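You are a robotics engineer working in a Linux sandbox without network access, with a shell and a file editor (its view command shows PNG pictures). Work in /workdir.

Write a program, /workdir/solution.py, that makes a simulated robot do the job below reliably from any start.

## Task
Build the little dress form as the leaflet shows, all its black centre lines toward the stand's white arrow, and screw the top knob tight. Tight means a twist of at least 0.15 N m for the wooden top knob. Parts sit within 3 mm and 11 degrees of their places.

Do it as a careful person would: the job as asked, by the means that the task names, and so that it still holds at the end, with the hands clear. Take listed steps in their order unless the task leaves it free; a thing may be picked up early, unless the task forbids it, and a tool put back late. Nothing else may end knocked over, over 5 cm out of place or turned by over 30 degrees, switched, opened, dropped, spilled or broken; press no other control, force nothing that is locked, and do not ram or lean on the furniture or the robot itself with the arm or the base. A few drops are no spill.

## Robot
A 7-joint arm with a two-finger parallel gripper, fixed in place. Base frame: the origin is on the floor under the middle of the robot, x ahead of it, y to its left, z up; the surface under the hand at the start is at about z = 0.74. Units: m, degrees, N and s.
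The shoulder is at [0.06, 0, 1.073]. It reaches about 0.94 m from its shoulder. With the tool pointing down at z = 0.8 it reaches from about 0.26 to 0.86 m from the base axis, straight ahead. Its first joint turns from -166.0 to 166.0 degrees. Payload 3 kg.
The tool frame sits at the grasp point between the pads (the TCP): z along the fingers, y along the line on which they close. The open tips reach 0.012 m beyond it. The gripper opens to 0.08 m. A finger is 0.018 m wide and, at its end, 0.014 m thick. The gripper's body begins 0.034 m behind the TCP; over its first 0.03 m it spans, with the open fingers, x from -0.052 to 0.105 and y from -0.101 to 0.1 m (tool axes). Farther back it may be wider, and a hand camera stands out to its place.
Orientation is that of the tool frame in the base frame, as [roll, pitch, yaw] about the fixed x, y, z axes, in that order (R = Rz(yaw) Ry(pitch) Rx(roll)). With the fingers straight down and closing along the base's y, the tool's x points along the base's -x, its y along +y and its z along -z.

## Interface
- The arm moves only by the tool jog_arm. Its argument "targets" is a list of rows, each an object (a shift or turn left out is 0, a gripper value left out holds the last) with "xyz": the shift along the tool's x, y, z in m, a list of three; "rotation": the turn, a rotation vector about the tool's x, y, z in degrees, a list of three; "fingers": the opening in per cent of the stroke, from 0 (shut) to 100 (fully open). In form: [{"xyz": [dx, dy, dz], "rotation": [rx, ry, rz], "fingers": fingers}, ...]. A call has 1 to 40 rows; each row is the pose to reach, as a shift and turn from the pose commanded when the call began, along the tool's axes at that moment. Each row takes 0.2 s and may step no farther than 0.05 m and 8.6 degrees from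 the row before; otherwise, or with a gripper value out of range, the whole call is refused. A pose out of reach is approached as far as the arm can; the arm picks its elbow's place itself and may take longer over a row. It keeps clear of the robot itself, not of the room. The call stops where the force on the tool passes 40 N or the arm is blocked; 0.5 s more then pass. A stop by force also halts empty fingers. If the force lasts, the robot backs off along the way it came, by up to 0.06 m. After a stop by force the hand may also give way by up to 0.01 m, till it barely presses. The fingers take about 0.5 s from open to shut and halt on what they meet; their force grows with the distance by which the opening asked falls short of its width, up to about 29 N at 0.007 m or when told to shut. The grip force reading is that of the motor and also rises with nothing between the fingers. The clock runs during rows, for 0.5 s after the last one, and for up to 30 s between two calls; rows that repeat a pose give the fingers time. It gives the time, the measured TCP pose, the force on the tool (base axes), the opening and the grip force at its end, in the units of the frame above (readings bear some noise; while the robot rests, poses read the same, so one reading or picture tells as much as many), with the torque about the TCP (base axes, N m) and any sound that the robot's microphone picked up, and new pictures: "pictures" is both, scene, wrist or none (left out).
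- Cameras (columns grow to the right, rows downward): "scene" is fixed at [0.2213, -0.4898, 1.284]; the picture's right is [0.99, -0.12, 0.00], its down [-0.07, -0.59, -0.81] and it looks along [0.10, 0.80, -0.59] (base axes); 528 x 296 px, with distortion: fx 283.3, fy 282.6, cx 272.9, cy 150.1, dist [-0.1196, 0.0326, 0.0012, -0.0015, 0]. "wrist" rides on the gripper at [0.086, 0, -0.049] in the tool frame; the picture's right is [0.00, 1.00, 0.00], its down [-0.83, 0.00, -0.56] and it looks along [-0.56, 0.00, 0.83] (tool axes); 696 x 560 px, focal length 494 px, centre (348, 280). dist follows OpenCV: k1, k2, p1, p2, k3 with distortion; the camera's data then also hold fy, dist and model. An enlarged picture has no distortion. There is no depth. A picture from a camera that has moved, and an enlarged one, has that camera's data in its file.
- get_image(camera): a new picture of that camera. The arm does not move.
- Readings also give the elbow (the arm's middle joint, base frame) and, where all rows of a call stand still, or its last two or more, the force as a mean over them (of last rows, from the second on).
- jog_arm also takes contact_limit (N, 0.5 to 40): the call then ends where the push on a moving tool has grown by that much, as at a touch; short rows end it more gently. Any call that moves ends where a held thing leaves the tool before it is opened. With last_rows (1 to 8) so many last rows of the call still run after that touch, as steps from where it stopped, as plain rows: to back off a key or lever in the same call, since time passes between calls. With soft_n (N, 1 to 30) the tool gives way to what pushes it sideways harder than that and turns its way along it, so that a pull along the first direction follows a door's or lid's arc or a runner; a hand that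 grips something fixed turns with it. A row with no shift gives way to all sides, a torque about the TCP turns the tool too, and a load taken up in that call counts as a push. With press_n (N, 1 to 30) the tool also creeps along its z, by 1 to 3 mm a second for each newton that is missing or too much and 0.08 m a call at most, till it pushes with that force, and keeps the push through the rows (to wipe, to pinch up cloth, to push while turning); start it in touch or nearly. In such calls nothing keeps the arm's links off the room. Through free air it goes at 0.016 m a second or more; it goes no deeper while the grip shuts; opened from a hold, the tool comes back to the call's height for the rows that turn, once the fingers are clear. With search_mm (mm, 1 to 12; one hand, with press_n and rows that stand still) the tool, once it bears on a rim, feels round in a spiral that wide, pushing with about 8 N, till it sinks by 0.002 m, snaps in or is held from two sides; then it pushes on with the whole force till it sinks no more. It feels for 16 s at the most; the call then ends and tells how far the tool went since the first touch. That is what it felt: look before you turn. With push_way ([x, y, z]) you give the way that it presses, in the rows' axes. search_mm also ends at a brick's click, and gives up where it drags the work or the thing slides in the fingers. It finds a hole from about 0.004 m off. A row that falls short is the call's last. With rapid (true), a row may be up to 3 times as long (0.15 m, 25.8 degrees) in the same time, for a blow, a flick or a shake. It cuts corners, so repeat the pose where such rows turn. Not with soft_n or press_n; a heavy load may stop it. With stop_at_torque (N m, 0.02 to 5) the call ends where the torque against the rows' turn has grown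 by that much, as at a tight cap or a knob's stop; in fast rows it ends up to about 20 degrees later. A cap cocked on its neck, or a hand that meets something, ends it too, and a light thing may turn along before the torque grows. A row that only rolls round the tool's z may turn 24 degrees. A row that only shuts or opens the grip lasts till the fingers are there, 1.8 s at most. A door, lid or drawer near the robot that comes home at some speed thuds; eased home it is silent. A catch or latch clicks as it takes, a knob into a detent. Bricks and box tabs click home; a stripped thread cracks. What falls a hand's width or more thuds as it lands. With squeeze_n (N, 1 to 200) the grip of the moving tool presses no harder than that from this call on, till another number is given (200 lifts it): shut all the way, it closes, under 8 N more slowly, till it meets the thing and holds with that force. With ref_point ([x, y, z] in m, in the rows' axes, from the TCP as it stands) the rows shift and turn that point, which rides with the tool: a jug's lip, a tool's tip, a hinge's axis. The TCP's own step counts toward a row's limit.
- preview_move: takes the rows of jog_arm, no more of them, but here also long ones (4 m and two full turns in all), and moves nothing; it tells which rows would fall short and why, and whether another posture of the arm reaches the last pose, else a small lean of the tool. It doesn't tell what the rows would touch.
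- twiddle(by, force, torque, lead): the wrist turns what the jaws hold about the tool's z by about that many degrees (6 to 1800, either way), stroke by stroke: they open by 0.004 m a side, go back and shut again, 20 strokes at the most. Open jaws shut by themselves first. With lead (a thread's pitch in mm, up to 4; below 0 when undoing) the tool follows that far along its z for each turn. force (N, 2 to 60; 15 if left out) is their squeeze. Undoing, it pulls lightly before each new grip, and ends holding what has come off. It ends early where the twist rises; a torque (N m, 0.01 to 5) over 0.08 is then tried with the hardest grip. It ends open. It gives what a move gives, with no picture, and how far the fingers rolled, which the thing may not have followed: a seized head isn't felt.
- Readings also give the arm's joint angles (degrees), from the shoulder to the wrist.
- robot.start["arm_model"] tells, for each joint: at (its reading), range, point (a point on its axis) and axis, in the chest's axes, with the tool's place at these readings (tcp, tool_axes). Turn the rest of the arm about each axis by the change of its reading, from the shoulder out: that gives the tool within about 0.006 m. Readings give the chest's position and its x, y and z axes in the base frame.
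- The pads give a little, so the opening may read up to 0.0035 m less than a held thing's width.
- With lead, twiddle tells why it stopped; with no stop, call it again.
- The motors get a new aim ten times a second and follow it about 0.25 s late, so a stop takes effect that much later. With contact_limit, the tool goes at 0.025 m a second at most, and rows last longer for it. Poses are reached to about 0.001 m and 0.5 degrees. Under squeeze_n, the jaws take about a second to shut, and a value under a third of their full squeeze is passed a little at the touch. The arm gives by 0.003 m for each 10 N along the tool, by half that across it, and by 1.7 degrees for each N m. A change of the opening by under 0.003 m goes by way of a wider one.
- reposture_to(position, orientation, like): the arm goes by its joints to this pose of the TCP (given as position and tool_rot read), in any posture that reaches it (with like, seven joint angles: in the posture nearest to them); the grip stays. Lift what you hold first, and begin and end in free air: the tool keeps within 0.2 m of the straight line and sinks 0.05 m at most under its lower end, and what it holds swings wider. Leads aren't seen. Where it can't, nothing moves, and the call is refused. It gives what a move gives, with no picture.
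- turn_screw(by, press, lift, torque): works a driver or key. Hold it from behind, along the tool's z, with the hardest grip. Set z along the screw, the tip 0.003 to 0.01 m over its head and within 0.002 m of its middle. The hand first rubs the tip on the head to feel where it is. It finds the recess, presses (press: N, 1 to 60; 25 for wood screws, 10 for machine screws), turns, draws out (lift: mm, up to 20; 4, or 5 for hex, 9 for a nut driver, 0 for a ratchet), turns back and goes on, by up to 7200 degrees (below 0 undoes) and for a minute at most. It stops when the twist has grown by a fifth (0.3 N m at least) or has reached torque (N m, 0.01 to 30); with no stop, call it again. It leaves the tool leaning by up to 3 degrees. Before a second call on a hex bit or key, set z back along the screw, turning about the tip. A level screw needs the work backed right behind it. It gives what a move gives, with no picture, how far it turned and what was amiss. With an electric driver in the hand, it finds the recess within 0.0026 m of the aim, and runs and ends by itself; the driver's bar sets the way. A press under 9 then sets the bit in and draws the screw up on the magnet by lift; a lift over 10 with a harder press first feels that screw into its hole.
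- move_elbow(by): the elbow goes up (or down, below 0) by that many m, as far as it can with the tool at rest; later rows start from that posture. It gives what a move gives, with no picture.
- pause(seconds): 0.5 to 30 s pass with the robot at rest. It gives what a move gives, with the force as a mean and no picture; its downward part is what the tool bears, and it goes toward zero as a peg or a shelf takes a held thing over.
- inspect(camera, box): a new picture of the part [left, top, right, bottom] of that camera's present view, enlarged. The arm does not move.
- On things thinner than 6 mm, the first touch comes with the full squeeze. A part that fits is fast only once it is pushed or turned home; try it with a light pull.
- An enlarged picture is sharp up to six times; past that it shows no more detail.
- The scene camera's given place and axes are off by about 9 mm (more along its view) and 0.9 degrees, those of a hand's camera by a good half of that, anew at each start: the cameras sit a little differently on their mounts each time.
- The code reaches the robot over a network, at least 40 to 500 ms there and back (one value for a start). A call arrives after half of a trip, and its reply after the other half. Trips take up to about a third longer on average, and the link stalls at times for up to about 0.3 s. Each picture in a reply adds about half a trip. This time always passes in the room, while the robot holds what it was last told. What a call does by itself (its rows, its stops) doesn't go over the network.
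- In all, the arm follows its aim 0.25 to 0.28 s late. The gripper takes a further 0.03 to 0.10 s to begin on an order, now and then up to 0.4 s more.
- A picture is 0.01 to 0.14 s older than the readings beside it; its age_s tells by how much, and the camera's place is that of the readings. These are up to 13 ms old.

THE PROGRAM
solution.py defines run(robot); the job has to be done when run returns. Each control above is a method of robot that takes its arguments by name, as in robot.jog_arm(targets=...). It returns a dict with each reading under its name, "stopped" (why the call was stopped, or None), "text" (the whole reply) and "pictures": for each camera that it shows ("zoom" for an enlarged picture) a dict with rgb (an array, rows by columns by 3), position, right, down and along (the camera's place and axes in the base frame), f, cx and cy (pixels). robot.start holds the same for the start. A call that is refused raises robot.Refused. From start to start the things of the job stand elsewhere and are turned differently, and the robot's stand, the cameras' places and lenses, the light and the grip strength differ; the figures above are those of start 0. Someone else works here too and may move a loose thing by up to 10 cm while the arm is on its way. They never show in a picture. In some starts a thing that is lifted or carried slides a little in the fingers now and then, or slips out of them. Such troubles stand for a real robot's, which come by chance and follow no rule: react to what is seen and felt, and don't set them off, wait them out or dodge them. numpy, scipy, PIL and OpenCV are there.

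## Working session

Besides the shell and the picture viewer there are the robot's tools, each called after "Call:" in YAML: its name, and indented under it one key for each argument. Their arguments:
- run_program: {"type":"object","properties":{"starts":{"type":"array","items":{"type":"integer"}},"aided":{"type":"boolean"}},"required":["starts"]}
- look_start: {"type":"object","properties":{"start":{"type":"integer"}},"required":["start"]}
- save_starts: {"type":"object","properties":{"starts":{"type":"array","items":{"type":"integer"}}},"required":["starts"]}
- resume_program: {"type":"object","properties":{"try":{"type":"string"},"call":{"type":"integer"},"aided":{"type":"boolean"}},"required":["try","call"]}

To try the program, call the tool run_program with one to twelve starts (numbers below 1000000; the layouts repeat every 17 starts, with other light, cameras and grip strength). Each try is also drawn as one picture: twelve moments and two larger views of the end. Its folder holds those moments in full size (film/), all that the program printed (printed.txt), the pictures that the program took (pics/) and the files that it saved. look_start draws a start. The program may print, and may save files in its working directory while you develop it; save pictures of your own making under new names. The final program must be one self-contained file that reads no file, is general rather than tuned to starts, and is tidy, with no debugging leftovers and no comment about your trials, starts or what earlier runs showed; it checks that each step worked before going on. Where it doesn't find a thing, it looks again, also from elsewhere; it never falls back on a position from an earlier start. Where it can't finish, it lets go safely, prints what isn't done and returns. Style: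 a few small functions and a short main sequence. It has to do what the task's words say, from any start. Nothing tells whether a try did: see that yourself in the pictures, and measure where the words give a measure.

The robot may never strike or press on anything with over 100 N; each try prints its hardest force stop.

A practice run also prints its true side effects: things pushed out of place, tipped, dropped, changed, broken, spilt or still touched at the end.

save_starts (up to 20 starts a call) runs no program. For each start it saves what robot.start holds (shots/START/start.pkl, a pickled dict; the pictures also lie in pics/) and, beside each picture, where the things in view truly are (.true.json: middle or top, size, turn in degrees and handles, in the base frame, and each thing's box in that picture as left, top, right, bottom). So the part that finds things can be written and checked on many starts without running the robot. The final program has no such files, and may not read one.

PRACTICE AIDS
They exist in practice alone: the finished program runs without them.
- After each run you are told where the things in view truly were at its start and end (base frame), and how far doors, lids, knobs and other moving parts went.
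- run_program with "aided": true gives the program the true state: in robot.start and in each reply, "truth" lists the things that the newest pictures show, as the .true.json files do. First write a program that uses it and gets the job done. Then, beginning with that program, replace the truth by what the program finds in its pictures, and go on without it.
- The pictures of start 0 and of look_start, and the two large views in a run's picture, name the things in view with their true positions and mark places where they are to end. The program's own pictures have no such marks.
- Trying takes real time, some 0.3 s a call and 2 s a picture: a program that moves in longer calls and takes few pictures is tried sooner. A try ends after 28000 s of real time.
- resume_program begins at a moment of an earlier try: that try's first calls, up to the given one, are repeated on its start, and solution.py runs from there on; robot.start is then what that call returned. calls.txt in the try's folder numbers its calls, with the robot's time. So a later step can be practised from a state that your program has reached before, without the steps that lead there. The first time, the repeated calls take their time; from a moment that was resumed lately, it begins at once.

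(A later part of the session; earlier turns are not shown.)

View /workdir/runs/010_start0/film.png

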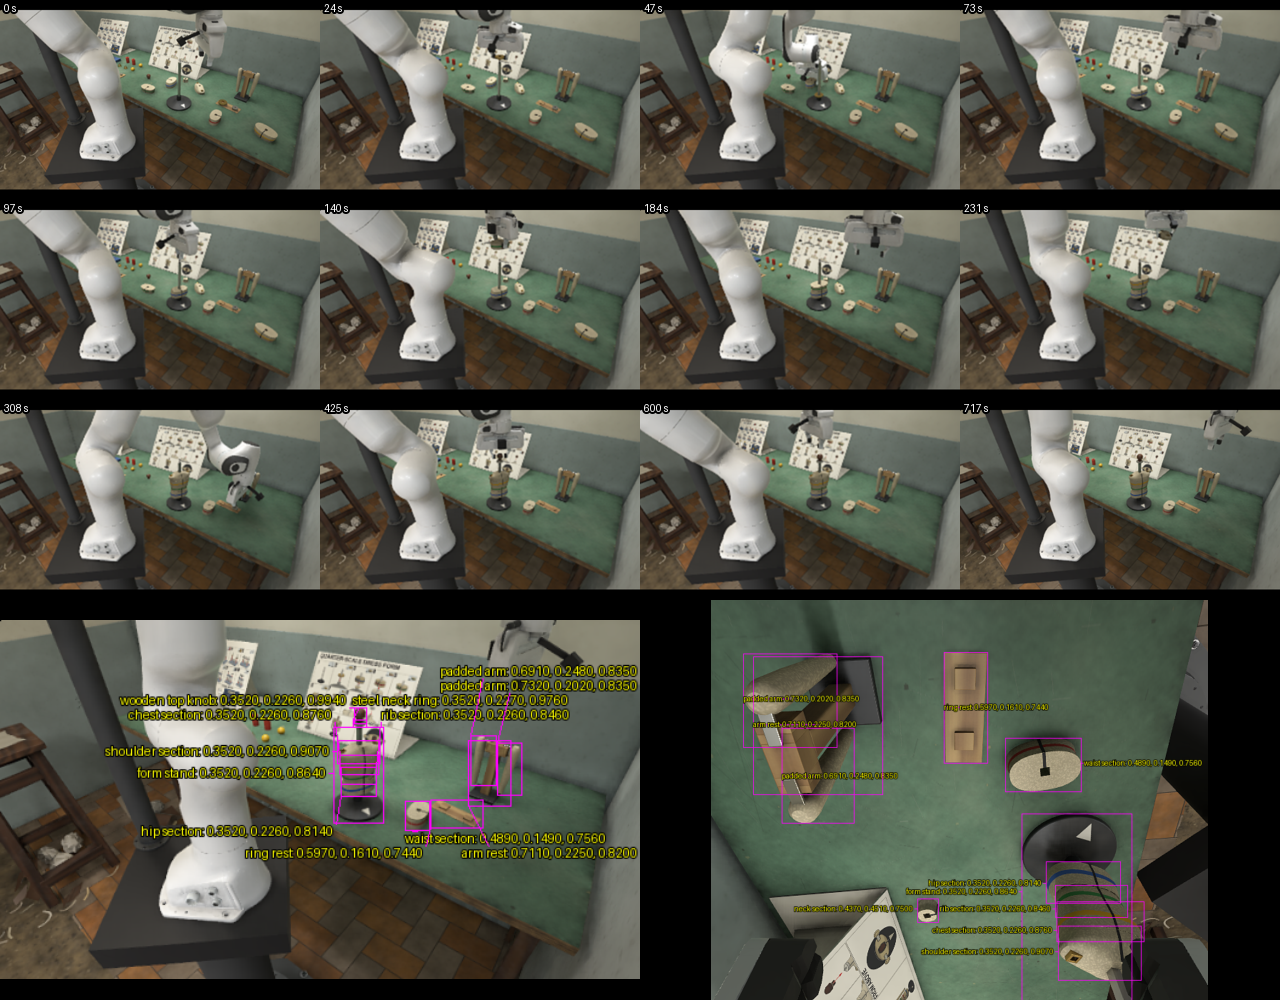

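```bash
cd /workdir && ls -la . src dev runs && wc -l src/*.py
```

```text
.:
total 6824
drwxr-xr-x  8 agent agent    4096 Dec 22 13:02 .
drwxr-xr-x 22 root  root     4096 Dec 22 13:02 ..
drwxr-xr-x  2 agent agent    4096 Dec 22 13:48 dev
-rw-r--r--  1 agent agent     493 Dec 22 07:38 lay.py
-rw-r--r--  1 agent agent 2436346 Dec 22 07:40 leaf.png
-rw-r--r--  1 agent agent 1009262 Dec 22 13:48 m.png
-rw-r--r--  1 agent agent 3488692 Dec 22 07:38 m_scene.png
drwxr-xr-x  2 agent agent    4096 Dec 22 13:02 pics
drwxr-xr-x 33 agent agent    4096 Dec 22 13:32 runs
drwxr-xr-x 19 agent agent    4096 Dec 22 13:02 shots
-rw-r--r--  1 agent agent    5712 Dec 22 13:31 solution.py
drwxr-xr-x  2 agent agent    4096 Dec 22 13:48 src
drwxr-xr-x  3 agent agent    4096 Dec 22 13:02 start0

dev:
total 156
drwxr-xr-x 2 agent agent  4096 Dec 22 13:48 .
drwxr-xr-x 8 agent agent  4096 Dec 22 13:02 ..
-rw-r--r-- 1 agent agent  4164 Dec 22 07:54 aid1.py
-rw-r--r-- 1 agent agent  1268 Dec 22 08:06 aidlib.py
-rw-r--r-- 1 agent agent  2106 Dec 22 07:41 base.py
-rw-r--r-- 1 agent agent 30299 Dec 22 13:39 cal.pkl
-rw-r--r-- 1 agent agent  2852 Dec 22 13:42 core.py
-rw-r--r-- 1 agent agent  2263 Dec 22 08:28 core0.py
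-rw-r--r-- 1 agent agent   808 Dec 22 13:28 data.py
-rw-r--r-- 1 agent agent  2840 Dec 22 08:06 exp2.py
-rw-r--r-- 1 agent agent  1146 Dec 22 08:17 exp3.py
-rw-r--r-- 1 agent agent  3374 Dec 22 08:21 exp4.py
-rw-r--r-- 1 agent agent  1613 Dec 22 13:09 exp5.py
-rw-r--r-- 1 agent agent  2338 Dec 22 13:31 exp6.py
-rw-r--r-- 1 agent agent  1032 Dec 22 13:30 m1.py
-rw-r--r-- 1 agent agent   994 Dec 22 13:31 m2.py
-rw-r--r-- 1 agent agent   940 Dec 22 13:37 m3.py
-rw-r--r-- 1 agent agent   782 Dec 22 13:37 m4.py
-rw-r--r-- 1 agent agent  1584 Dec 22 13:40 m5.py
-rw-r--r-- 1 agent agent   567 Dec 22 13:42 m6.py
-rw-r--r-- 1 agent agent  1242 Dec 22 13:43 m7.py
-rw-r--r-- 1 agent agent   718 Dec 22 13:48 m8.py
-rw-r--r-- 1 agent agent   581 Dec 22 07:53 mont.py
-rw-r--r-- 1 agent agent  3200 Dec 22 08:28 mounts.pkl
-rw-r--r-- 1 agent agent   655 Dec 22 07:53 reach.py
-rw-r--r-- 1 agent agent  1002 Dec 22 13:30 s0.pkl
-rw-r--r-- 1 agent agent   614 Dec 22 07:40 stitch.py
-rw-r--r-- 1 agent agent   724 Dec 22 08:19 v1.py
-rw-r--r-- 1 agent agent   447 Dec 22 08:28 v2.py
-rw-r--r-- 1 agent agent  1030 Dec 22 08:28 v3.py
-rw-r--r-- 1 agent agent   362 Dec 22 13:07 v4.py

runs:
total 132
drwxr-xr-x 33 agent agent 4096 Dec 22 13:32 .
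drwxr-xr-x  8 agent agent 4096 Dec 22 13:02 ..
drwxr-xr-x  3 agent agent 4096 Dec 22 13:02 002_start14
drwxr-xr-x  2 agent agent 4096 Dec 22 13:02 003_start11
drwxr-xr-x  2 agent agent 4096 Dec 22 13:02 004_start0
drwxr-xr-x  2 agent agent 4096 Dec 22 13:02 005_start0
drwxr-xr-x  2 agent agent 4096 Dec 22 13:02 006_start0
drwxr-xr-x  2 agent agent 4096 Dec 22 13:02 007_start17
drwxr-xr-x  2 agent agent 4096 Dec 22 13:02 007_start18
drwxr-xr-x  2 agent agent 4096 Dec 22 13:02 007_start19
drwxr-xr-x  2 agent agent 4096 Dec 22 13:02 007_start20
drwxr-xr-x  2 agent agent 4096 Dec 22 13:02 007_start21
drwxr-xr-x  2 agent agent 4096 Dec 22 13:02 007_start22
drwxr-xr-x  2 agent agent 4096 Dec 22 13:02 007_start23
drwxr-xr-x  2 agent agent 4096 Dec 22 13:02 007_start24
drwxr-xr-x  2 agent agent 4096 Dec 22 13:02 007_start25
drwxr-xr-x  2 agent agent 4096 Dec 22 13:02 008_start17
drwxr-xr-x  2 agent agent 4096 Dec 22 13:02 008_start24
drwxr-xr-x  2 agent agent 4096 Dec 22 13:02 008_start26
drwxr-xr-x  2 agent agent 4096 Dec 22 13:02 008_start27
drwxr-xr-x  2 agent agent 4096 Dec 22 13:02 008_start28
drwxr-xr-x  2 agent agent 4096 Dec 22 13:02 008_start29
drwxr-xr-x  2 agent agent 4096 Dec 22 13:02 008_start30
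drwxr-xr-x  2 agent agent 4096 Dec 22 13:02 008_start31
drwxr-xr-x  2 agent agent 4096 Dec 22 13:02 008_start32
drwxr-xr-x  2 agent agent 4096 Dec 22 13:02 008_start33
drwxr-xr-x  2 agent agent 4096 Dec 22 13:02 009_start11
drwxr-xr-x  2 agent agent 4096 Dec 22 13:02 009_start16
drwxr-xr-x  2 agent agent 4096 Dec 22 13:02 009_start45
drwxr-xr-x  2 agent agent 4096 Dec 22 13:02 009_start50
drwxr-xr-x  2 agent agent 4096 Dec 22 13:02 009_start62
drwxr-xr-x  4 agent agent 4096 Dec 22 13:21 010_start0
drwxr-xr-x  4 agent agent 4096 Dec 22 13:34 011_start0

src:
total 56
drwxr-xr-x 2 agent agent 4096 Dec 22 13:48 .
drwxr-xr-x 8 agent agent 4096 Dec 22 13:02 ..
-rw-r--r-- 1 agent agent 1733 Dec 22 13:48 a_geometry.py
-rw-r--r-- 1 agent agent 5913 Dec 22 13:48 b_shapes.py
-rw-r--r-- 1 agent agent 9196 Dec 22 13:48 c_vision.py
-rw-r--r-- 1 agent agent 7193 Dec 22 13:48 d_table.py
-rw-r--r-- 1 agent agent 4942 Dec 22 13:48 e_reach.py
-rw-r--r-- 1 agent agent 4575 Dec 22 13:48 f_hand.py
   73 src/a_geometry.py
  123 src/b_shapes.py
  169 src/c_vision.py
  126 src/d_table.py
  108 src/e_reach.py
  101 src/f_hand.py
  700 total
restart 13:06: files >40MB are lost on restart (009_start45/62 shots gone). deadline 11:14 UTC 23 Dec
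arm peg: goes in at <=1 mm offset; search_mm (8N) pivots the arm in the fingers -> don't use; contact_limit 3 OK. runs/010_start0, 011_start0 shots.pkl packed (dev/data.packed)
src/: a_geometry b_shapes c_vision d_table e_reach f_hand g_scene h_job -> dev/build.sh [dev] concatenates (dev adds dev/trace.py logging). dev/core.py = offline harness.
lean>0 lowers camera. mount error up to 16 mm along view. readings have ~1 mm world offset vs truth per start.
```

```bash
cd /workdir && cat src/a_geometry.py src/b_shapes.py
```

```text
"""Builds the quarter-scale dress form of the leaflet, guided by the hand camera and by touch."""
import itertools
from dataclasses import dataclass, replace

import cv2
import numpy as np
from scipy import ndimage
from scipy.spatial import cKDTree
from scipy.spatial.transform import Rotation

MM = 0.001
UP = np.array([0.0, 0.0, 1.0])
TABLE_Z = 0.74
ARM_ROOT = np.array([0.06, 0.0, 1.073])


class Setback(Exception):
    """A step did not work; it may be tried again."""


# ---------------------------------------------------------------- poses (4 x 4 matrices)

def frame(position=(0, 0, 0), turn=(0, 0, 0)):
    """The pose with that position and that rotation vector (degrees)."""
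    pose = np.eye(4)
    pose[:3, :3] = Rotation.from_rotvec(np.array(turn, float), degrees=True).as_matrix()
    pose[:3, 3] = position
    return pose


def upright(xy, z, yaw):
    return frame([xy[0], xy[1], z], [0, 0, yaw])


def apply(pose, points):
    return np.asarray(points, float) @ pose[:3, :3].T + pose[:3, 3]


def inverse(pose):
    return np.linalg.inv(pose)


def raised(pose, height):
    return frame(height * UP) @ pose


def turn_of(pose):
    return Rotation.from_matrix(pose[:3, :3]).as_rotvec(degrees=True)


def bearing(vector):
    return np.degrees(np.arctan2(vector[1], vector[0]))


def toward(angle):
    return np.array([np.cos(np.radians(angle)), np.sin(np.radians(angle)), 0.0])


def wrap(angle, low=-180.0):
    return (angle - low) % 360 + low


def distance(a, b):
    """Horizontal distance between two poses."""
    return np.linalg.norm(a[:2, 3] - b[:2, 3])


def unit(vector):
    return vector / np.linalg.norm(vector)


def tilt(pose):
    return np.degrees(np.arccos(np.clip(abs(pose[2, 2]), 0, 1)))


# ---------------------------------------------------------------- what the things look like
# Sizes are in mm; a thing's x points to its front and its z up from its foot.
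# A paint is two tones (see `tones`), relative to the table cloth: as it looks dull and in glare.

def paint(*tone, glare=None):
    return np.array([*tone, *(glare or tone)], float)


LINEN, BLACK, HOLE = paint(0.33, 0.5, 0), paint(-0.55, 0.42, 0.1), paint(-0.48, 0.6, -0.12)
BEECH, WALNUT, BORE = paint(0.13, 0.71, -0.12), paint(-0.2, 1.03, -0.1), paint(-0.25, 0.72, -0.1)
IRON, WHITE, POST = paint(-0.2, 0.37, 0.19), paint(0.47, 0.38, 0.17), paint(0.1, 0.1, 0.05)
BRASS, STEEL = paint(0, 0.75, -0.5, glare=(0.6, 0.45, 0)), paint(0, 0.37, 0.17, glare=(0.55, 0.37, 0.17))
BLUE, RED, GREEN, YELLOW = paint(0, -0.2, 0.75), paint(-0.05, 1.9, 0), paint(-0.1, -0.3, -0.35), paint(0.25, 0.8, -0.65)
SHADE = paint(-0.42, -0.06, -0.03)


class Shape:
    """A pile of flat painted plates. Drawn from the lowest up, they hide one another rightly."""

    def __init__(self, plates):
        self.plates = plates
        self.heights = MM * np.array([z for z, _, _ in plates], float)
        self.paints = np.array([colour for _, _, colour in plates], np.float32)
        self.points = MM * np.vstack([np.column_stack([rim, np.full(len(rim), z)]) for z, rim, _ in plates])
        self.starts = np.cumsum([0] + [len(rim) for _, rim, _ in plates])
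        self.high = self.points.max(0)
        self.corners = np.array(list(itertools.product(*zip(self.points.min(0), self.high))))
        rims = np.split(self.points, self.starts[1:-1])
        dense = np.vstack([np.vstack(np.linspace(rim, np.roll(rim, 1, 0), 2 + 36 // len(rim))) for rim in rims])[::-1]
        self.cloud = dense[np.unique(np.round(dense / (4 * MM)) @ [1, 1e3, 1e6], return_index=True)[1]]

    def carrying(self, loads):
        """This shape together with others, given as (shape, nearly upright pose on this one)."""
        moved = [(z + pose[2, 3] / MM, rim @ pose[:2, :2].T + z * pose[:2, 2] + pose[:2, 3] / MM, colour)
                 for shape, pose in loads for z, rim, colour in shape.plates]
        return Shape(self.plates + moved)


def oval(a, b, power=2.0):
    rays = np.array([toward(angle)[:2] for angle in range(0, 360, 10)])
    return rays / np.sum(abs(rays) ** power, 1, keepdims=True) ** (1 / power) * [a, b]


def oblong(a, b):
    return np.array([[a, b], [-a, b], [-a, -b], [a, -b]], float)


def loft(profile, rim, colour, at=(0, 0)):
    """Plates through rows of (height, half depth, half width); steep walls lie in shade."""
    heights, depths, widths = np.array(profile, float).T
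    z = np.linspace(heights[0], heights[-1], int(np.ptp(heights) / 0.75) + 2)
    a, b = np.interp(z, heights, depths), np.interp(z, heights, widths)
    shade = 1 - np.sin(np.arctan(-np.gradient((a + b) / 2, z))).clip(0)
    shade[-1] = 0
    return [(z[i], rim(a[i], b[i]) + at, colour + shade[i] * SHADE) for i in range(len(z))]


def block(a, b, low, high, colour, at=(0, 0)):
    return loft([(low, a, b), (high, a, b)], oblong, colour, at)


def turned(profile, colour, at=(0, 0)):
    return loft([(z, radius, radius) for z, radius in profile], oval, colour, at)


def section(profile, band=None, line_on_top=True):
    """A linen slice of the body, with its band, its black centre line and its square hole."""
    top, plates = profile[-1][0], []
    for z, rim, colour in loft(profile, lambda a, b: oval(a, b, 2.5), LINEN):
        if band is not None and abs(z - top / 2) < 2.6:
            colour = colour - LINEN + band
        front = rim[:, 0].max()
        back = 5.5 if line_on_top else front - (3 if z < top else 0)
        plates += [(z, rim, colour), (z, oblong((front - back) / 2, 1.6) + [(front + back) / 2, 0], BLACK)]
    return plates + [(top, oblong(5.5, 5.5), HOLE)]


def ring(radius, bore, colour):
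    return turned([(0, radius), (6, radius)], colour) + [(6, oval(bore, bore), BORE)]


def socket(y):
    return block(6.2, 6.2, 17, 25, BRASS, (0, y)) + [(25, oblong(3.5, 3.5) + (0, y), HOLE)]


SHAPES = {name: Shape(plates) for name, plates in {
    'brass ring': ring(22.5, 7.5, BRASS),
    'hip': section([(0, 27, 44), (18, 28, 46), (36, 25.5, 42)], BLUE),
    'waist': section([(0, 25.5, 42), (16, 24, 39), (32, 24.5, 40)], RED),
    'rib': section([(0, 24.5, 40), (14, 26, 42), (28, 27.5, 44.5)], GREEN),
    'chest': section([(0, 27.5, 44.5), (16, 29, 48), (32, 27, 49)], YELLOW),
    'shoulder': section([(0, 27, 49), (6, 26, 50), (13, 24, 55), (18, 22, 53), (24, 18, 38), (30, 14, 18)],
                        line_on_top=False) + socket(43) + socket(-43),
    'neck': section([(0, 16, 17.5), (8, 14.5, 15), (20, 14.5, 14.5)]),
    'steel ring': ring(15, 3.5, STEEL),
    'knob': turned([(0, 8), (10, 8), (14, 13.5), (23.5, 13.5), (28.5, 9), (31, 2)], WALNUT),
    'arm': turned([(-136, 6.5), (-70, 9.5), (-10, 12), (0, 11), (7, 6)], LINEN, (25, 0))
           + block(11, 4.8, 0.5, 3.5, STEEL, (7, 0)) + block(3, 3, -20, 0.4, STEEL),
    'stand': turned([(0, 66), (5, 66), (6, 64), (22, 10), (22.1, 9), (50, 9)], IRON)
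             + [(16, np.array([[58, 0], [36, 10], [36, -10]]), WHITE)]
             + loft([(50, 5, 5), (226, 5, 5), (231, 2.5, 2.5)], oblong, POST)
             + turned([(231, 3), (248, 3), (249, 2)], STEEL),
    'ring rest': block(62.5, 22, 0, 2, BEECH) + block(11, 11, 2, 8, BEECH, (-32, 0)) + block(11, 11, 2, 8, BEECH, (37.5, 0)),
    'arm rest': block(35, 35, 0, 10, IRON) + block(12, 12, 10, 132, BEECH) + block(26.5, 12, 132, 160, BEECH),
}.items()}


@dataclass(eq=False)
class Thing:
    """A shape at a pose, and how well its edges agreed with the pictures there (0 to 1)."""
    shape: Shape
    pose: np.ndarray
    agreement: float = 0.0

    @property
    def place(self):
        return self.pose[:3, 3]

    @property
    def cloud(self):
        return apply(self.pose, self.shape.cloud)
```

```bash
cd /workdir && cat src/c_vision.py src/d_table.py
```

```text
# ---------------------------------------------------------------- fitting shapes to pictures

def tones(rgb):
    """Brightness, redness and blueness as logarithms, so that a change of light only shifts them."""
    red, green, blue = np.moveaxis(np.log(np.asarray(rgb, np.float32) + 12), -1, 0)
    return np.stack([(red + green + blue) / 5, 2 * (red - green), 1.2 * (blue - green)], -1)


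def sample(image, spots):
    return cv2.remap(image, spots.astype(np.float32), None, cv2.INTER_LINEAR)


@dataclass
class View:
    """A picture in tones, the pixels that no finger hides (`seen`), and the camera that took it."""
    image: np.ndarray
    seen: np.ndarray
    camera: np.ndarray
    focal: float
    centre: np.ndarray

    def pixels(self, points):
        local = (points - self.camera[:3, 3]) @ self.camera[:3, :3]
        return self.centre + self.focal * local[..., :2] / np.maximum(local[..., 2:], 0.005)

    def shows(self, points):
        return sample(self.seen, self.pixels(np.atleast_2d(points))[None])[0] > 0

    def window(self, points, grain, margin):
        """The part of the picture around the points, with pixels no finer than `grain` there."""
        native = np.median(np.linalg.norm(points - self.camera[:3, 3], axis=1)) / self.focal
        scale = min(1.0, native / grain)
        spots = self.pixels(points)
        low = np.maximum(spots.min(0) - margin / scale, 0).astype(int)
        high = np.minimum(spots.max(0) + margin / scale, self.seen.shape[::-1]).astype(int)
        if min(high - low) * scale < 8:
            return None
        image, seen = (cv2.resize(layer[low[1]:high[1], low[0]:high[0]], None, fx=scale, fy=scale,
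                                  interpolation=cv2.INTER_AREA) for layer in (self.image, self.seen))
        return View(image, seen, self.camera, self.focal * scale, (self.centre - low + 0.5) * scale - 0.5)


def draw(things, view, fine=2):
    """How the view would show the things on the cloth: paints, and each pixel's height on the first thing."""
    size, plates = np.array(view.seen.shape[::-1]), []
    for thing in things:
        bounds = view.pixels(apply(thing.pose, thing.shape.corners))
        if all(bounds.max(0) > 0) and all(bounds.min(0) < size):
            shape = thing.shape
            spots = (((view.pixels(apply(thing.pose, shape.points)) + 0.5) * fine - 0.5) * 16).round().astype(np.int32)
            plates += [(thing.place[2] + z, spots[a:b], colour, z if thing is things[0] else np.nan)
                       for z, a, b, colour in zip(shape.heights, shape.starts, shape.starts[1:], shape.paints)]
    plates.sort(key=lambda plate: plate[0])
    canvas = np.zeros(fine * size[::-1], np.uint16)
    for number, plate in enumerate(plates, 1):
        cv2.fillConvexPoly(canvas, plate[1], number, shift=4)
    paints = np.array([np.zeros(6)] + [plate[2] for plate in plates], np.float32)
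    heights = np.array([np.nan] + [plate[3] for plate in plates])
    topmost = cv2.dilate(canvas, np.ones((fine + 2, fine + 2)))[fine // 2::fine, fine // 2::fine]
    return cv2.resize(paints.take(canvas, 0), None, fx=1 / fine, fy=1 / fine, interpolation=cv2.INTER_LINEAR), heights[topmost]


def outline(drawn, usable):
    """Pixels on the sharp edges of a drawing, and the direction across each."""
    dx, dy = (cv2.Sobel(drawn, -1, *order, scale=1 / 8) for order in ((1, 0), (0, 1)))
    xx, xy, yy = (np.einsum('rck,rck->rc', a, b) for a, b in ((dx, dx), (dx, dy), (dy, dy)))
    strength = np.hypot(xx - yy, 2 * xy)
    rows, columns = np.nonzero((strength > 0.14 ** 2) & usable)
    angle = np.arctan2(2 * xy[rows, columns], (xx - yy)[rows, columns]) / 2
    spots, normals = np.column_stack([columns, rows]), np.column_stack([np.cos(angle), np.sin(angle)])
    if not len(spots):
        return spots, normals
    crest = strength[rows, columns] >= sample(strength, spots[:, None] + [[-1], [1]] * normals[:, None]).max(1)
    return spots[crest], normals[crest]


@dataclass
class Edges:
    """Points on a thing's edges, and the lines of a view on which they were found."""
    view: View
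    points: np.ndarray
    normals: np.ndarray
    found: np.ndarray
    weights: np.ndarray
    agreement: np.ndarray


def match_edges(thing, around, view, grain, reach):
    """Seeks each drawn edge of the thing in the picture, up to `reach` pixels to either side."""
    view = view.window(thing.cloud, grain, reach + 6)
    if view is None:
        return None
    drawn, heights = draw([thing, *around], view)
    drawn = cv2.GaussianBlur(drawn, (0, 0), 0.7)
    spots, normals = outline(drawn, np.isfinite(heights) & (cv2.erode(view.seen, np.ones((5, 5)), borderValue=0) > 0))
    if len(spots) < 12:
        return None

    def slopes(image, half):
        return np.diff(sample(image, spots[:, None] + np.arange(-half, half + 1)[:, None] * normals[:, None]), axis=1)

    wanted = np.stack([slopes(drawn[..., :3], 2), slopes(drawn[..., 3:], 2)])
    wanted /= np.linalg.norm(wanted, axis=(2, 3), keepdims=True) + 0.01
    shown = slopes(cv2.GaussianBlur(view.image, (0, 0), 0.6), reach + 2)
    shown = np.lib.stride_tricks.sliding_window_view(shown, 4, axis=1)
    overlap = np.einsum('lnkc,nsck->lns', wanted, shown).max(0)
    likeness = overlap / np.sqrt((shown ** 2).sum((2, 3)) + 0.06 ** 2)
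    shifts, each = np.arange(-reach, reach + 1), np.arange(len(spots))
    best = np.argmax(likeness + 0.3 * np.tanh(3 * overlap) - 0.2 * (shifts / reach) ** 2, 1).clip(1, 2 * reach - 1)
    left, peak, right = (overlap[each, best + k] for k in (-1, 0, 1))
    shift = shifts[best] + np.clip((right - left) / np.maximum(4 * peak - 2 * left - 2 * right, 1e-6), -1, 1)
    camera = inverse(thing.pose) @ view.camera
    rays = np.column_stack([(spots - view.centre) / view.focal, np.ones(len(spots))]) @ camera[:3, :3].T
    points = camera[:3, 3] + rays * ((heights[spots[:, 1], spots[:, 0]] - camera[2, 3]) / rays[:, 2])[:, None]
    weights = np.clip(2 * likeness[each, best] - 0.8, 0, 1) * min(1, 100 / len(spots))
    return Edges(view, points, normals, spots + shift[:, None] * normals, weights, likeness[:, reach].clip(0))


def edge_equations(edges, pose, pivot, camera):
    """The misses in pixels, and their slopes by a step (mm, degrees) of the pivot and of the camera."""
    seen = apply(inverse(camera) @ pose, edges.points)
    flat = seen[:, :2] / seen[:, 2:]
    misses = np.sum((edges.view.centre + edges.view.focal * flat - edges.found) * edges.normals, 1)
    slope = np.column_stack([edges.normals, -np.sum(edges.normals * flat, 1)]) * edges.view.focal / seen[:, 2:]
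    own, lever = slope @ camera[:3, :3].T @ pivot[:3, :3], apply(inverse(pivot) @ pose, edges.points)
    degree = np.radians(1)
    return misses, np.hstack([own * MM, np.cross(lever, own) * degree, -slope * MM, -np.cross(seen, slope) * degree])


def nudge(step):
    return frame(step[:3] * MM, step[3:])


FIXED, ON_TABLE, ROUND_ON_TABLE = (0,) * 6, (20, 20, 0, 0, 0, 20), (20, 20, 0, 0, 0, 0)
ROUGH, FINE = ((2 * MM, 5), (1.2 * MM, 3), (0.8 * MM, 2)), ((1.2 * MM, 5), (0.6 * MM, 4), (0.3 * MM, 3), (0.3 * MM, 2))


def adjust(things, views, stages, play=ON_TABLE, around=(), pivot=None, camera_play=FIXED):
    """Moves the things, and the camera on its mount, till the drawn edges lie on the pictured ones.

    A play is the freedom along and about the axes of the pivot, in mm and degrees. Returns the
    camera's step and the evidence: above 0 where more edges were found than missed.
    """
    starts, pivots = [t.pose for t in things], [t.pose if pivot is None else pivot for t in things]
    scale, steps = np.array([*play * len(things), *camera_play], float), np.zeros(6 * len(things) + 6)
    shift = np.eye(4)
    for grain, reach in stages:
        matches = [(i, view.camera, edges) for i, thing in enumerate(things) for view in views
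                   if (edges := match_edges(thing, [t for t in (*things, *around) if t is not thing],
                                            replace(view, camera=view.camera @ shift), grain, reach))]
        for tolerance in (reach / 2, reach / 3, reach / 4, reach / 4):
            normal, pull = np.eye(len(steps)), -steps
            for i, camera, edges in matches:
                own = np.r_[6 * i:6 * i + 6, len(steps) - 6:len(steps)]
                misses, slopes = edge_equations(edges, things[i].pose, pivots[i], camera @ shift)
                slopes, weights = slopes * scale[own], edges.weights / (1 + (misses / tolerance) ** 2)
                normal[np.ix_(own, own)] += slopes.T * weights @ slopes
                pull[own] -= slopes.T * weights @ misses
            steps = steps + np.linalg.solve(normal, pull)
            *moves, shift = (nudge(step) for step in (steps * scale).reshape(-1, 6))
            for thing, start, centre, move in zip(things, starts, pivots, moves):
                thing.pose = centre @ move @ inverse(centre) @ start
    evidence = 0.0
    for i, thing in enumerate(things):
        agreement = np.concatenate([np.zeros(5)] + [edges.agreement for j, _, edges in matches if j == i])
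        thing.agreement, evidence = agreement.mean(), evidence + np.sum(agreement - 0.45)
    return shift, evidence


# ---------------------------------------------------------------- the table and what stands on it

CELL = 4 * MM
CELLS = np.stack(np.meshgrid(np.arange(-0.6, 1.15, CELL), np.arange(-0.7, 1.15, CELL), [TABLE_Z + 15 * MM]), -1)[:, :, 0]


def disc(cells):
    return cv2.getStructuringElement(cv2.MORPH_ELLIPSE, (cells, cells))


class Table:
    """A chart of the table: its edges, and where the pictures show bare cloth or something unknown."""

    def __init__(self, views, known=()):
        hues = [cv2.GaussianBlur(view.image[..., 1:], (0, 0), 1.2) for view in views]
        every = np.vstack([hue[::4, ::4].reshape(-1, 2) for hue in hues])
        self.cloth = np.median(every[every[:, 0] < np.percentile(every[:, 0], 12) + 0.07], 0)
        self.bare, looked = np.zeros((2, *CELLS.shape[:2]), bool)
        for view, hue in zip(views, hues):
            spots, seen = view.pixels(CELLS), view.seen.copy()
            green = (hue[..., 0] < self.cloth[0] + 0.19) & (abs(hue[..., 1] - self.cloth[1]) < 0.12) & (seen > 0)
            self.bare |= cv2.morphologyEx(sample(green.astype(np.uint8), spots), cv2.MORPH_OPEN, disc(4)) > 0
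            for thing in known:
                cover = cv2.convexHull(view.pixels(thing.cloud).astype(np.int32))
                cv2.fillConvexPoly(seen, cover, 0)
            looked |= cv2.erode(sample(seen, spots), disc(7)) > 0
        self.find_edges()
        local = apply(inverse(self.pose), CELLS)[..., :2]
        self.inside = np.all((local > 2 * CELL) & (local < self.size - 2 * CELL), -1)
        self.covered = cv2.morphologyEx((self.inside & looked & ~self.bare).astype(np.uint8), cv2.MORPH_OPEN, disc(3))

    def find_edges(self):
        """The table's pose (at its near right corner, x into its depth) and size, as far as seen."""
        pieces, _ = ndimage.label(self.bare)
        cloth = CELLS[pieces == np.argmax(np.bincount(pieces[self.bare]))]
        rim = cv2.approxPolyDP(cv2.convexHull(cloth[:, :2].astype(np.float32)), 2 * CELL, True)[:, 0]
        sides = np.roll(rim, -1, 0) - rim
        inward = np.column_stack([-sides[:, 1], sides[:, 0]])
        facing = np.sum(inward * (rim - ARM_ROOT[:2]), 1) > 0
        turn = upright((0, 0), TABLE_Z, bearing(inward[np.argmax(np.linalg.norm(sides, axis=1) * facing)]))
        local = apply(inverse(turn), cloth)[:, :2]
        self.pose, self.size = turn @ frame([*local.min(0), 0]), np.ptp(local, axis=0)

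    def blobs(self):
        """The middle and the half width of everything that covers the cloth."""
        width = cv2.GaussianBlur(cv2.distanceTransform(self.covered, cv2.DIST_L2, 5) * CELL, (0, 0), 1)
        peaks, count = ndimage.label((width >= cv2.dilate(width, disc(11))) & (width > CELL))
        found = []
        for k in np.argsort(-np.array(ndimage.maximum(width, peaks, range(1, count + 1)))) + 1:
            middle = np.array([*CELLS[peaks == k].mean(0)[:2], TABLE_Z])
            if all(np.linalg.norm(middle - other) > 0.02 for other, _ in found):
                found.append((middle, width[peaks == k].max()))
        return found

    def walls(self):
        """Points on walls, which may stand at all edges but the near one."""
        (depth, length), heights = self.size, np.arange(0, 0.7, 0.02)
        foot = [(x, y) for x in np.arange(-0.3, depth, 0.015) for y in (0, length)]
        foot += [(depth, y) for y in np.arange(0, length, 0.015)]
        return apply(self.pose, [(x, y, z) for x, y in foot for z in heights])

    def clutter(self):
        """Points on unknown things: small ones are low, a large one is a leaflet that leans back."""
        pieces, count = ndimage.label(self.covered)
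        clouds = [np.zeros((0, 3))]
        for k in range(1, count + 1):
            local = apply(inverse(self.pose), CELLS[pieces == k])
            local[:, 2] = 0.025
            if len(local) * CELL ** 2 > 0.012:
                strips = ((local[:, 1] - local[:, 1].min()) / (3 * CELL)).astype(int)
                foot = np.asarray(ndimage.minimum(local[:, 0], strips, np.arange(strips.max() + 1)))
                local[:, 2] = (local[:, 0] - foot[strips]) / np.tan(np.radians(27))
            clouds.append(apply(self.pose, local[local[:, 2] < 0.29]))
        return np.vstack(clouds)


def guess_poses(shape, yaws, spot, views):
    """For each yaw, how much the shape resembles the steepest view near a spot, and at which pose."""
    top, radius = spot + min(shape.high[2], 0.025) * UP, max(shape.high[:2])
    rim = np.array([toward(angle) for angle in range(0, 360, 45)])
    view = max(views, key=lambda v: v.shows(top + radius * rim).mean() - np.linalg.norm((v.camera[:3, 3] - spot)[:2]))
    window = view.window(top + (0.03 + 1.5 * radius) * rim, radius / 20, 2)
    if window is None:
        return []
    guesses, body = [], shape.cloud[shape.cloud[:, 2] < 0.04]
    for yaw in yaws:
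        pose = upright(spot, spot[2], yaw)
        spots = window.pixels(apply(pose, body))
        low, high = np.maximum(spots.min(0) - 3, 0).astype(int), np.maximum(spots.max(0) + 4, 0).astype(int)
        drawn = draw([Thing(shape, pose)], window, 1)[0][low[1]:high[1], low[0]:high[0]]
        if min(drawn.shape[:2]) < 8:
            continue
        pattern = cv2.GaussianBlur(drawn[..., :3] + drawn[..., 3:], (0, 0), 0.7)
        _, likeness, _, corner = cv2.minMaxLoc(cv2.matchTemplate(window.image, pattern, cv2.TM_CCOEFF_NORMED))
        ray = window.camera[:3, :3] @ [*(window.pixels(top) + corner - low - window.centre) / window.focal, 1]
        place = window.camera[:3, 3] + ray * (top[2] - window.camera[2, 3]) / ray[2]
        guesses.append((likeness, upright(place, spot[2], yaw), view))
    return sorted(guesses, key=lambda guess: -guess[0])


def hue_miss(thing, view, cloth):
    """How far the hues inside the thing's outline are from its own."""
    window = view.window(thing.cloud, 1.5 * MM, 2)
    if window is None:
        return 1.0
    drawn, heights = draw([thing], window, 1)
    inside = cv2.erode(np.isfinite(heights) * window.seen, disc(5)) > 0
    misses = np.linalg.norm(drawn[inside].reshape(-1, 2, 3)[..., 1:] - (window.image[inside][:, None, 1:] - cloth), axis=2)
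    return np.median(np.append(misses.min(1), 1))


def candidates(shape, facings, blobs, views, cloth):
    """The shape fitted at the blobs that resemble it most; `facings` are the turns in which it looks alike."""
    half_width = min(np.ptp(shape.cloud[shape.cloud[:, 2] < 0.02, :2], axis=0)) / 2
    yaws, play = (range(0, 360, 12), ON_TABLE) if facings else ([0], ROUND_ON_TABLE)
    guesses = [guess for spot, width in blobs if 0.3 < width / half_width < 1.7
               for guess in guess_poses(shape, yaws, spot, views)[:1]]
    guesses.sort(key=lambda guess: hue_miss(Thing(shape, guess[1]), guess[2], cloth) - guess[0])
    for _, pose, view in guesses[:4]:
        first = Thing(shape, pose)
        adjust([first], [view], ROUGH[:2], play)
        if first.agreement > 0.25 and hue_miss(first, view, cloth) < 0.35:
            turns = [Thing(shape, first.pose @ frame(turn=[0, 0, facing])) for facing in facings or [0]]
            yield max(turns, key=lambda thing: adjust([thing], views, ROUGH[1:], play)[1])
```

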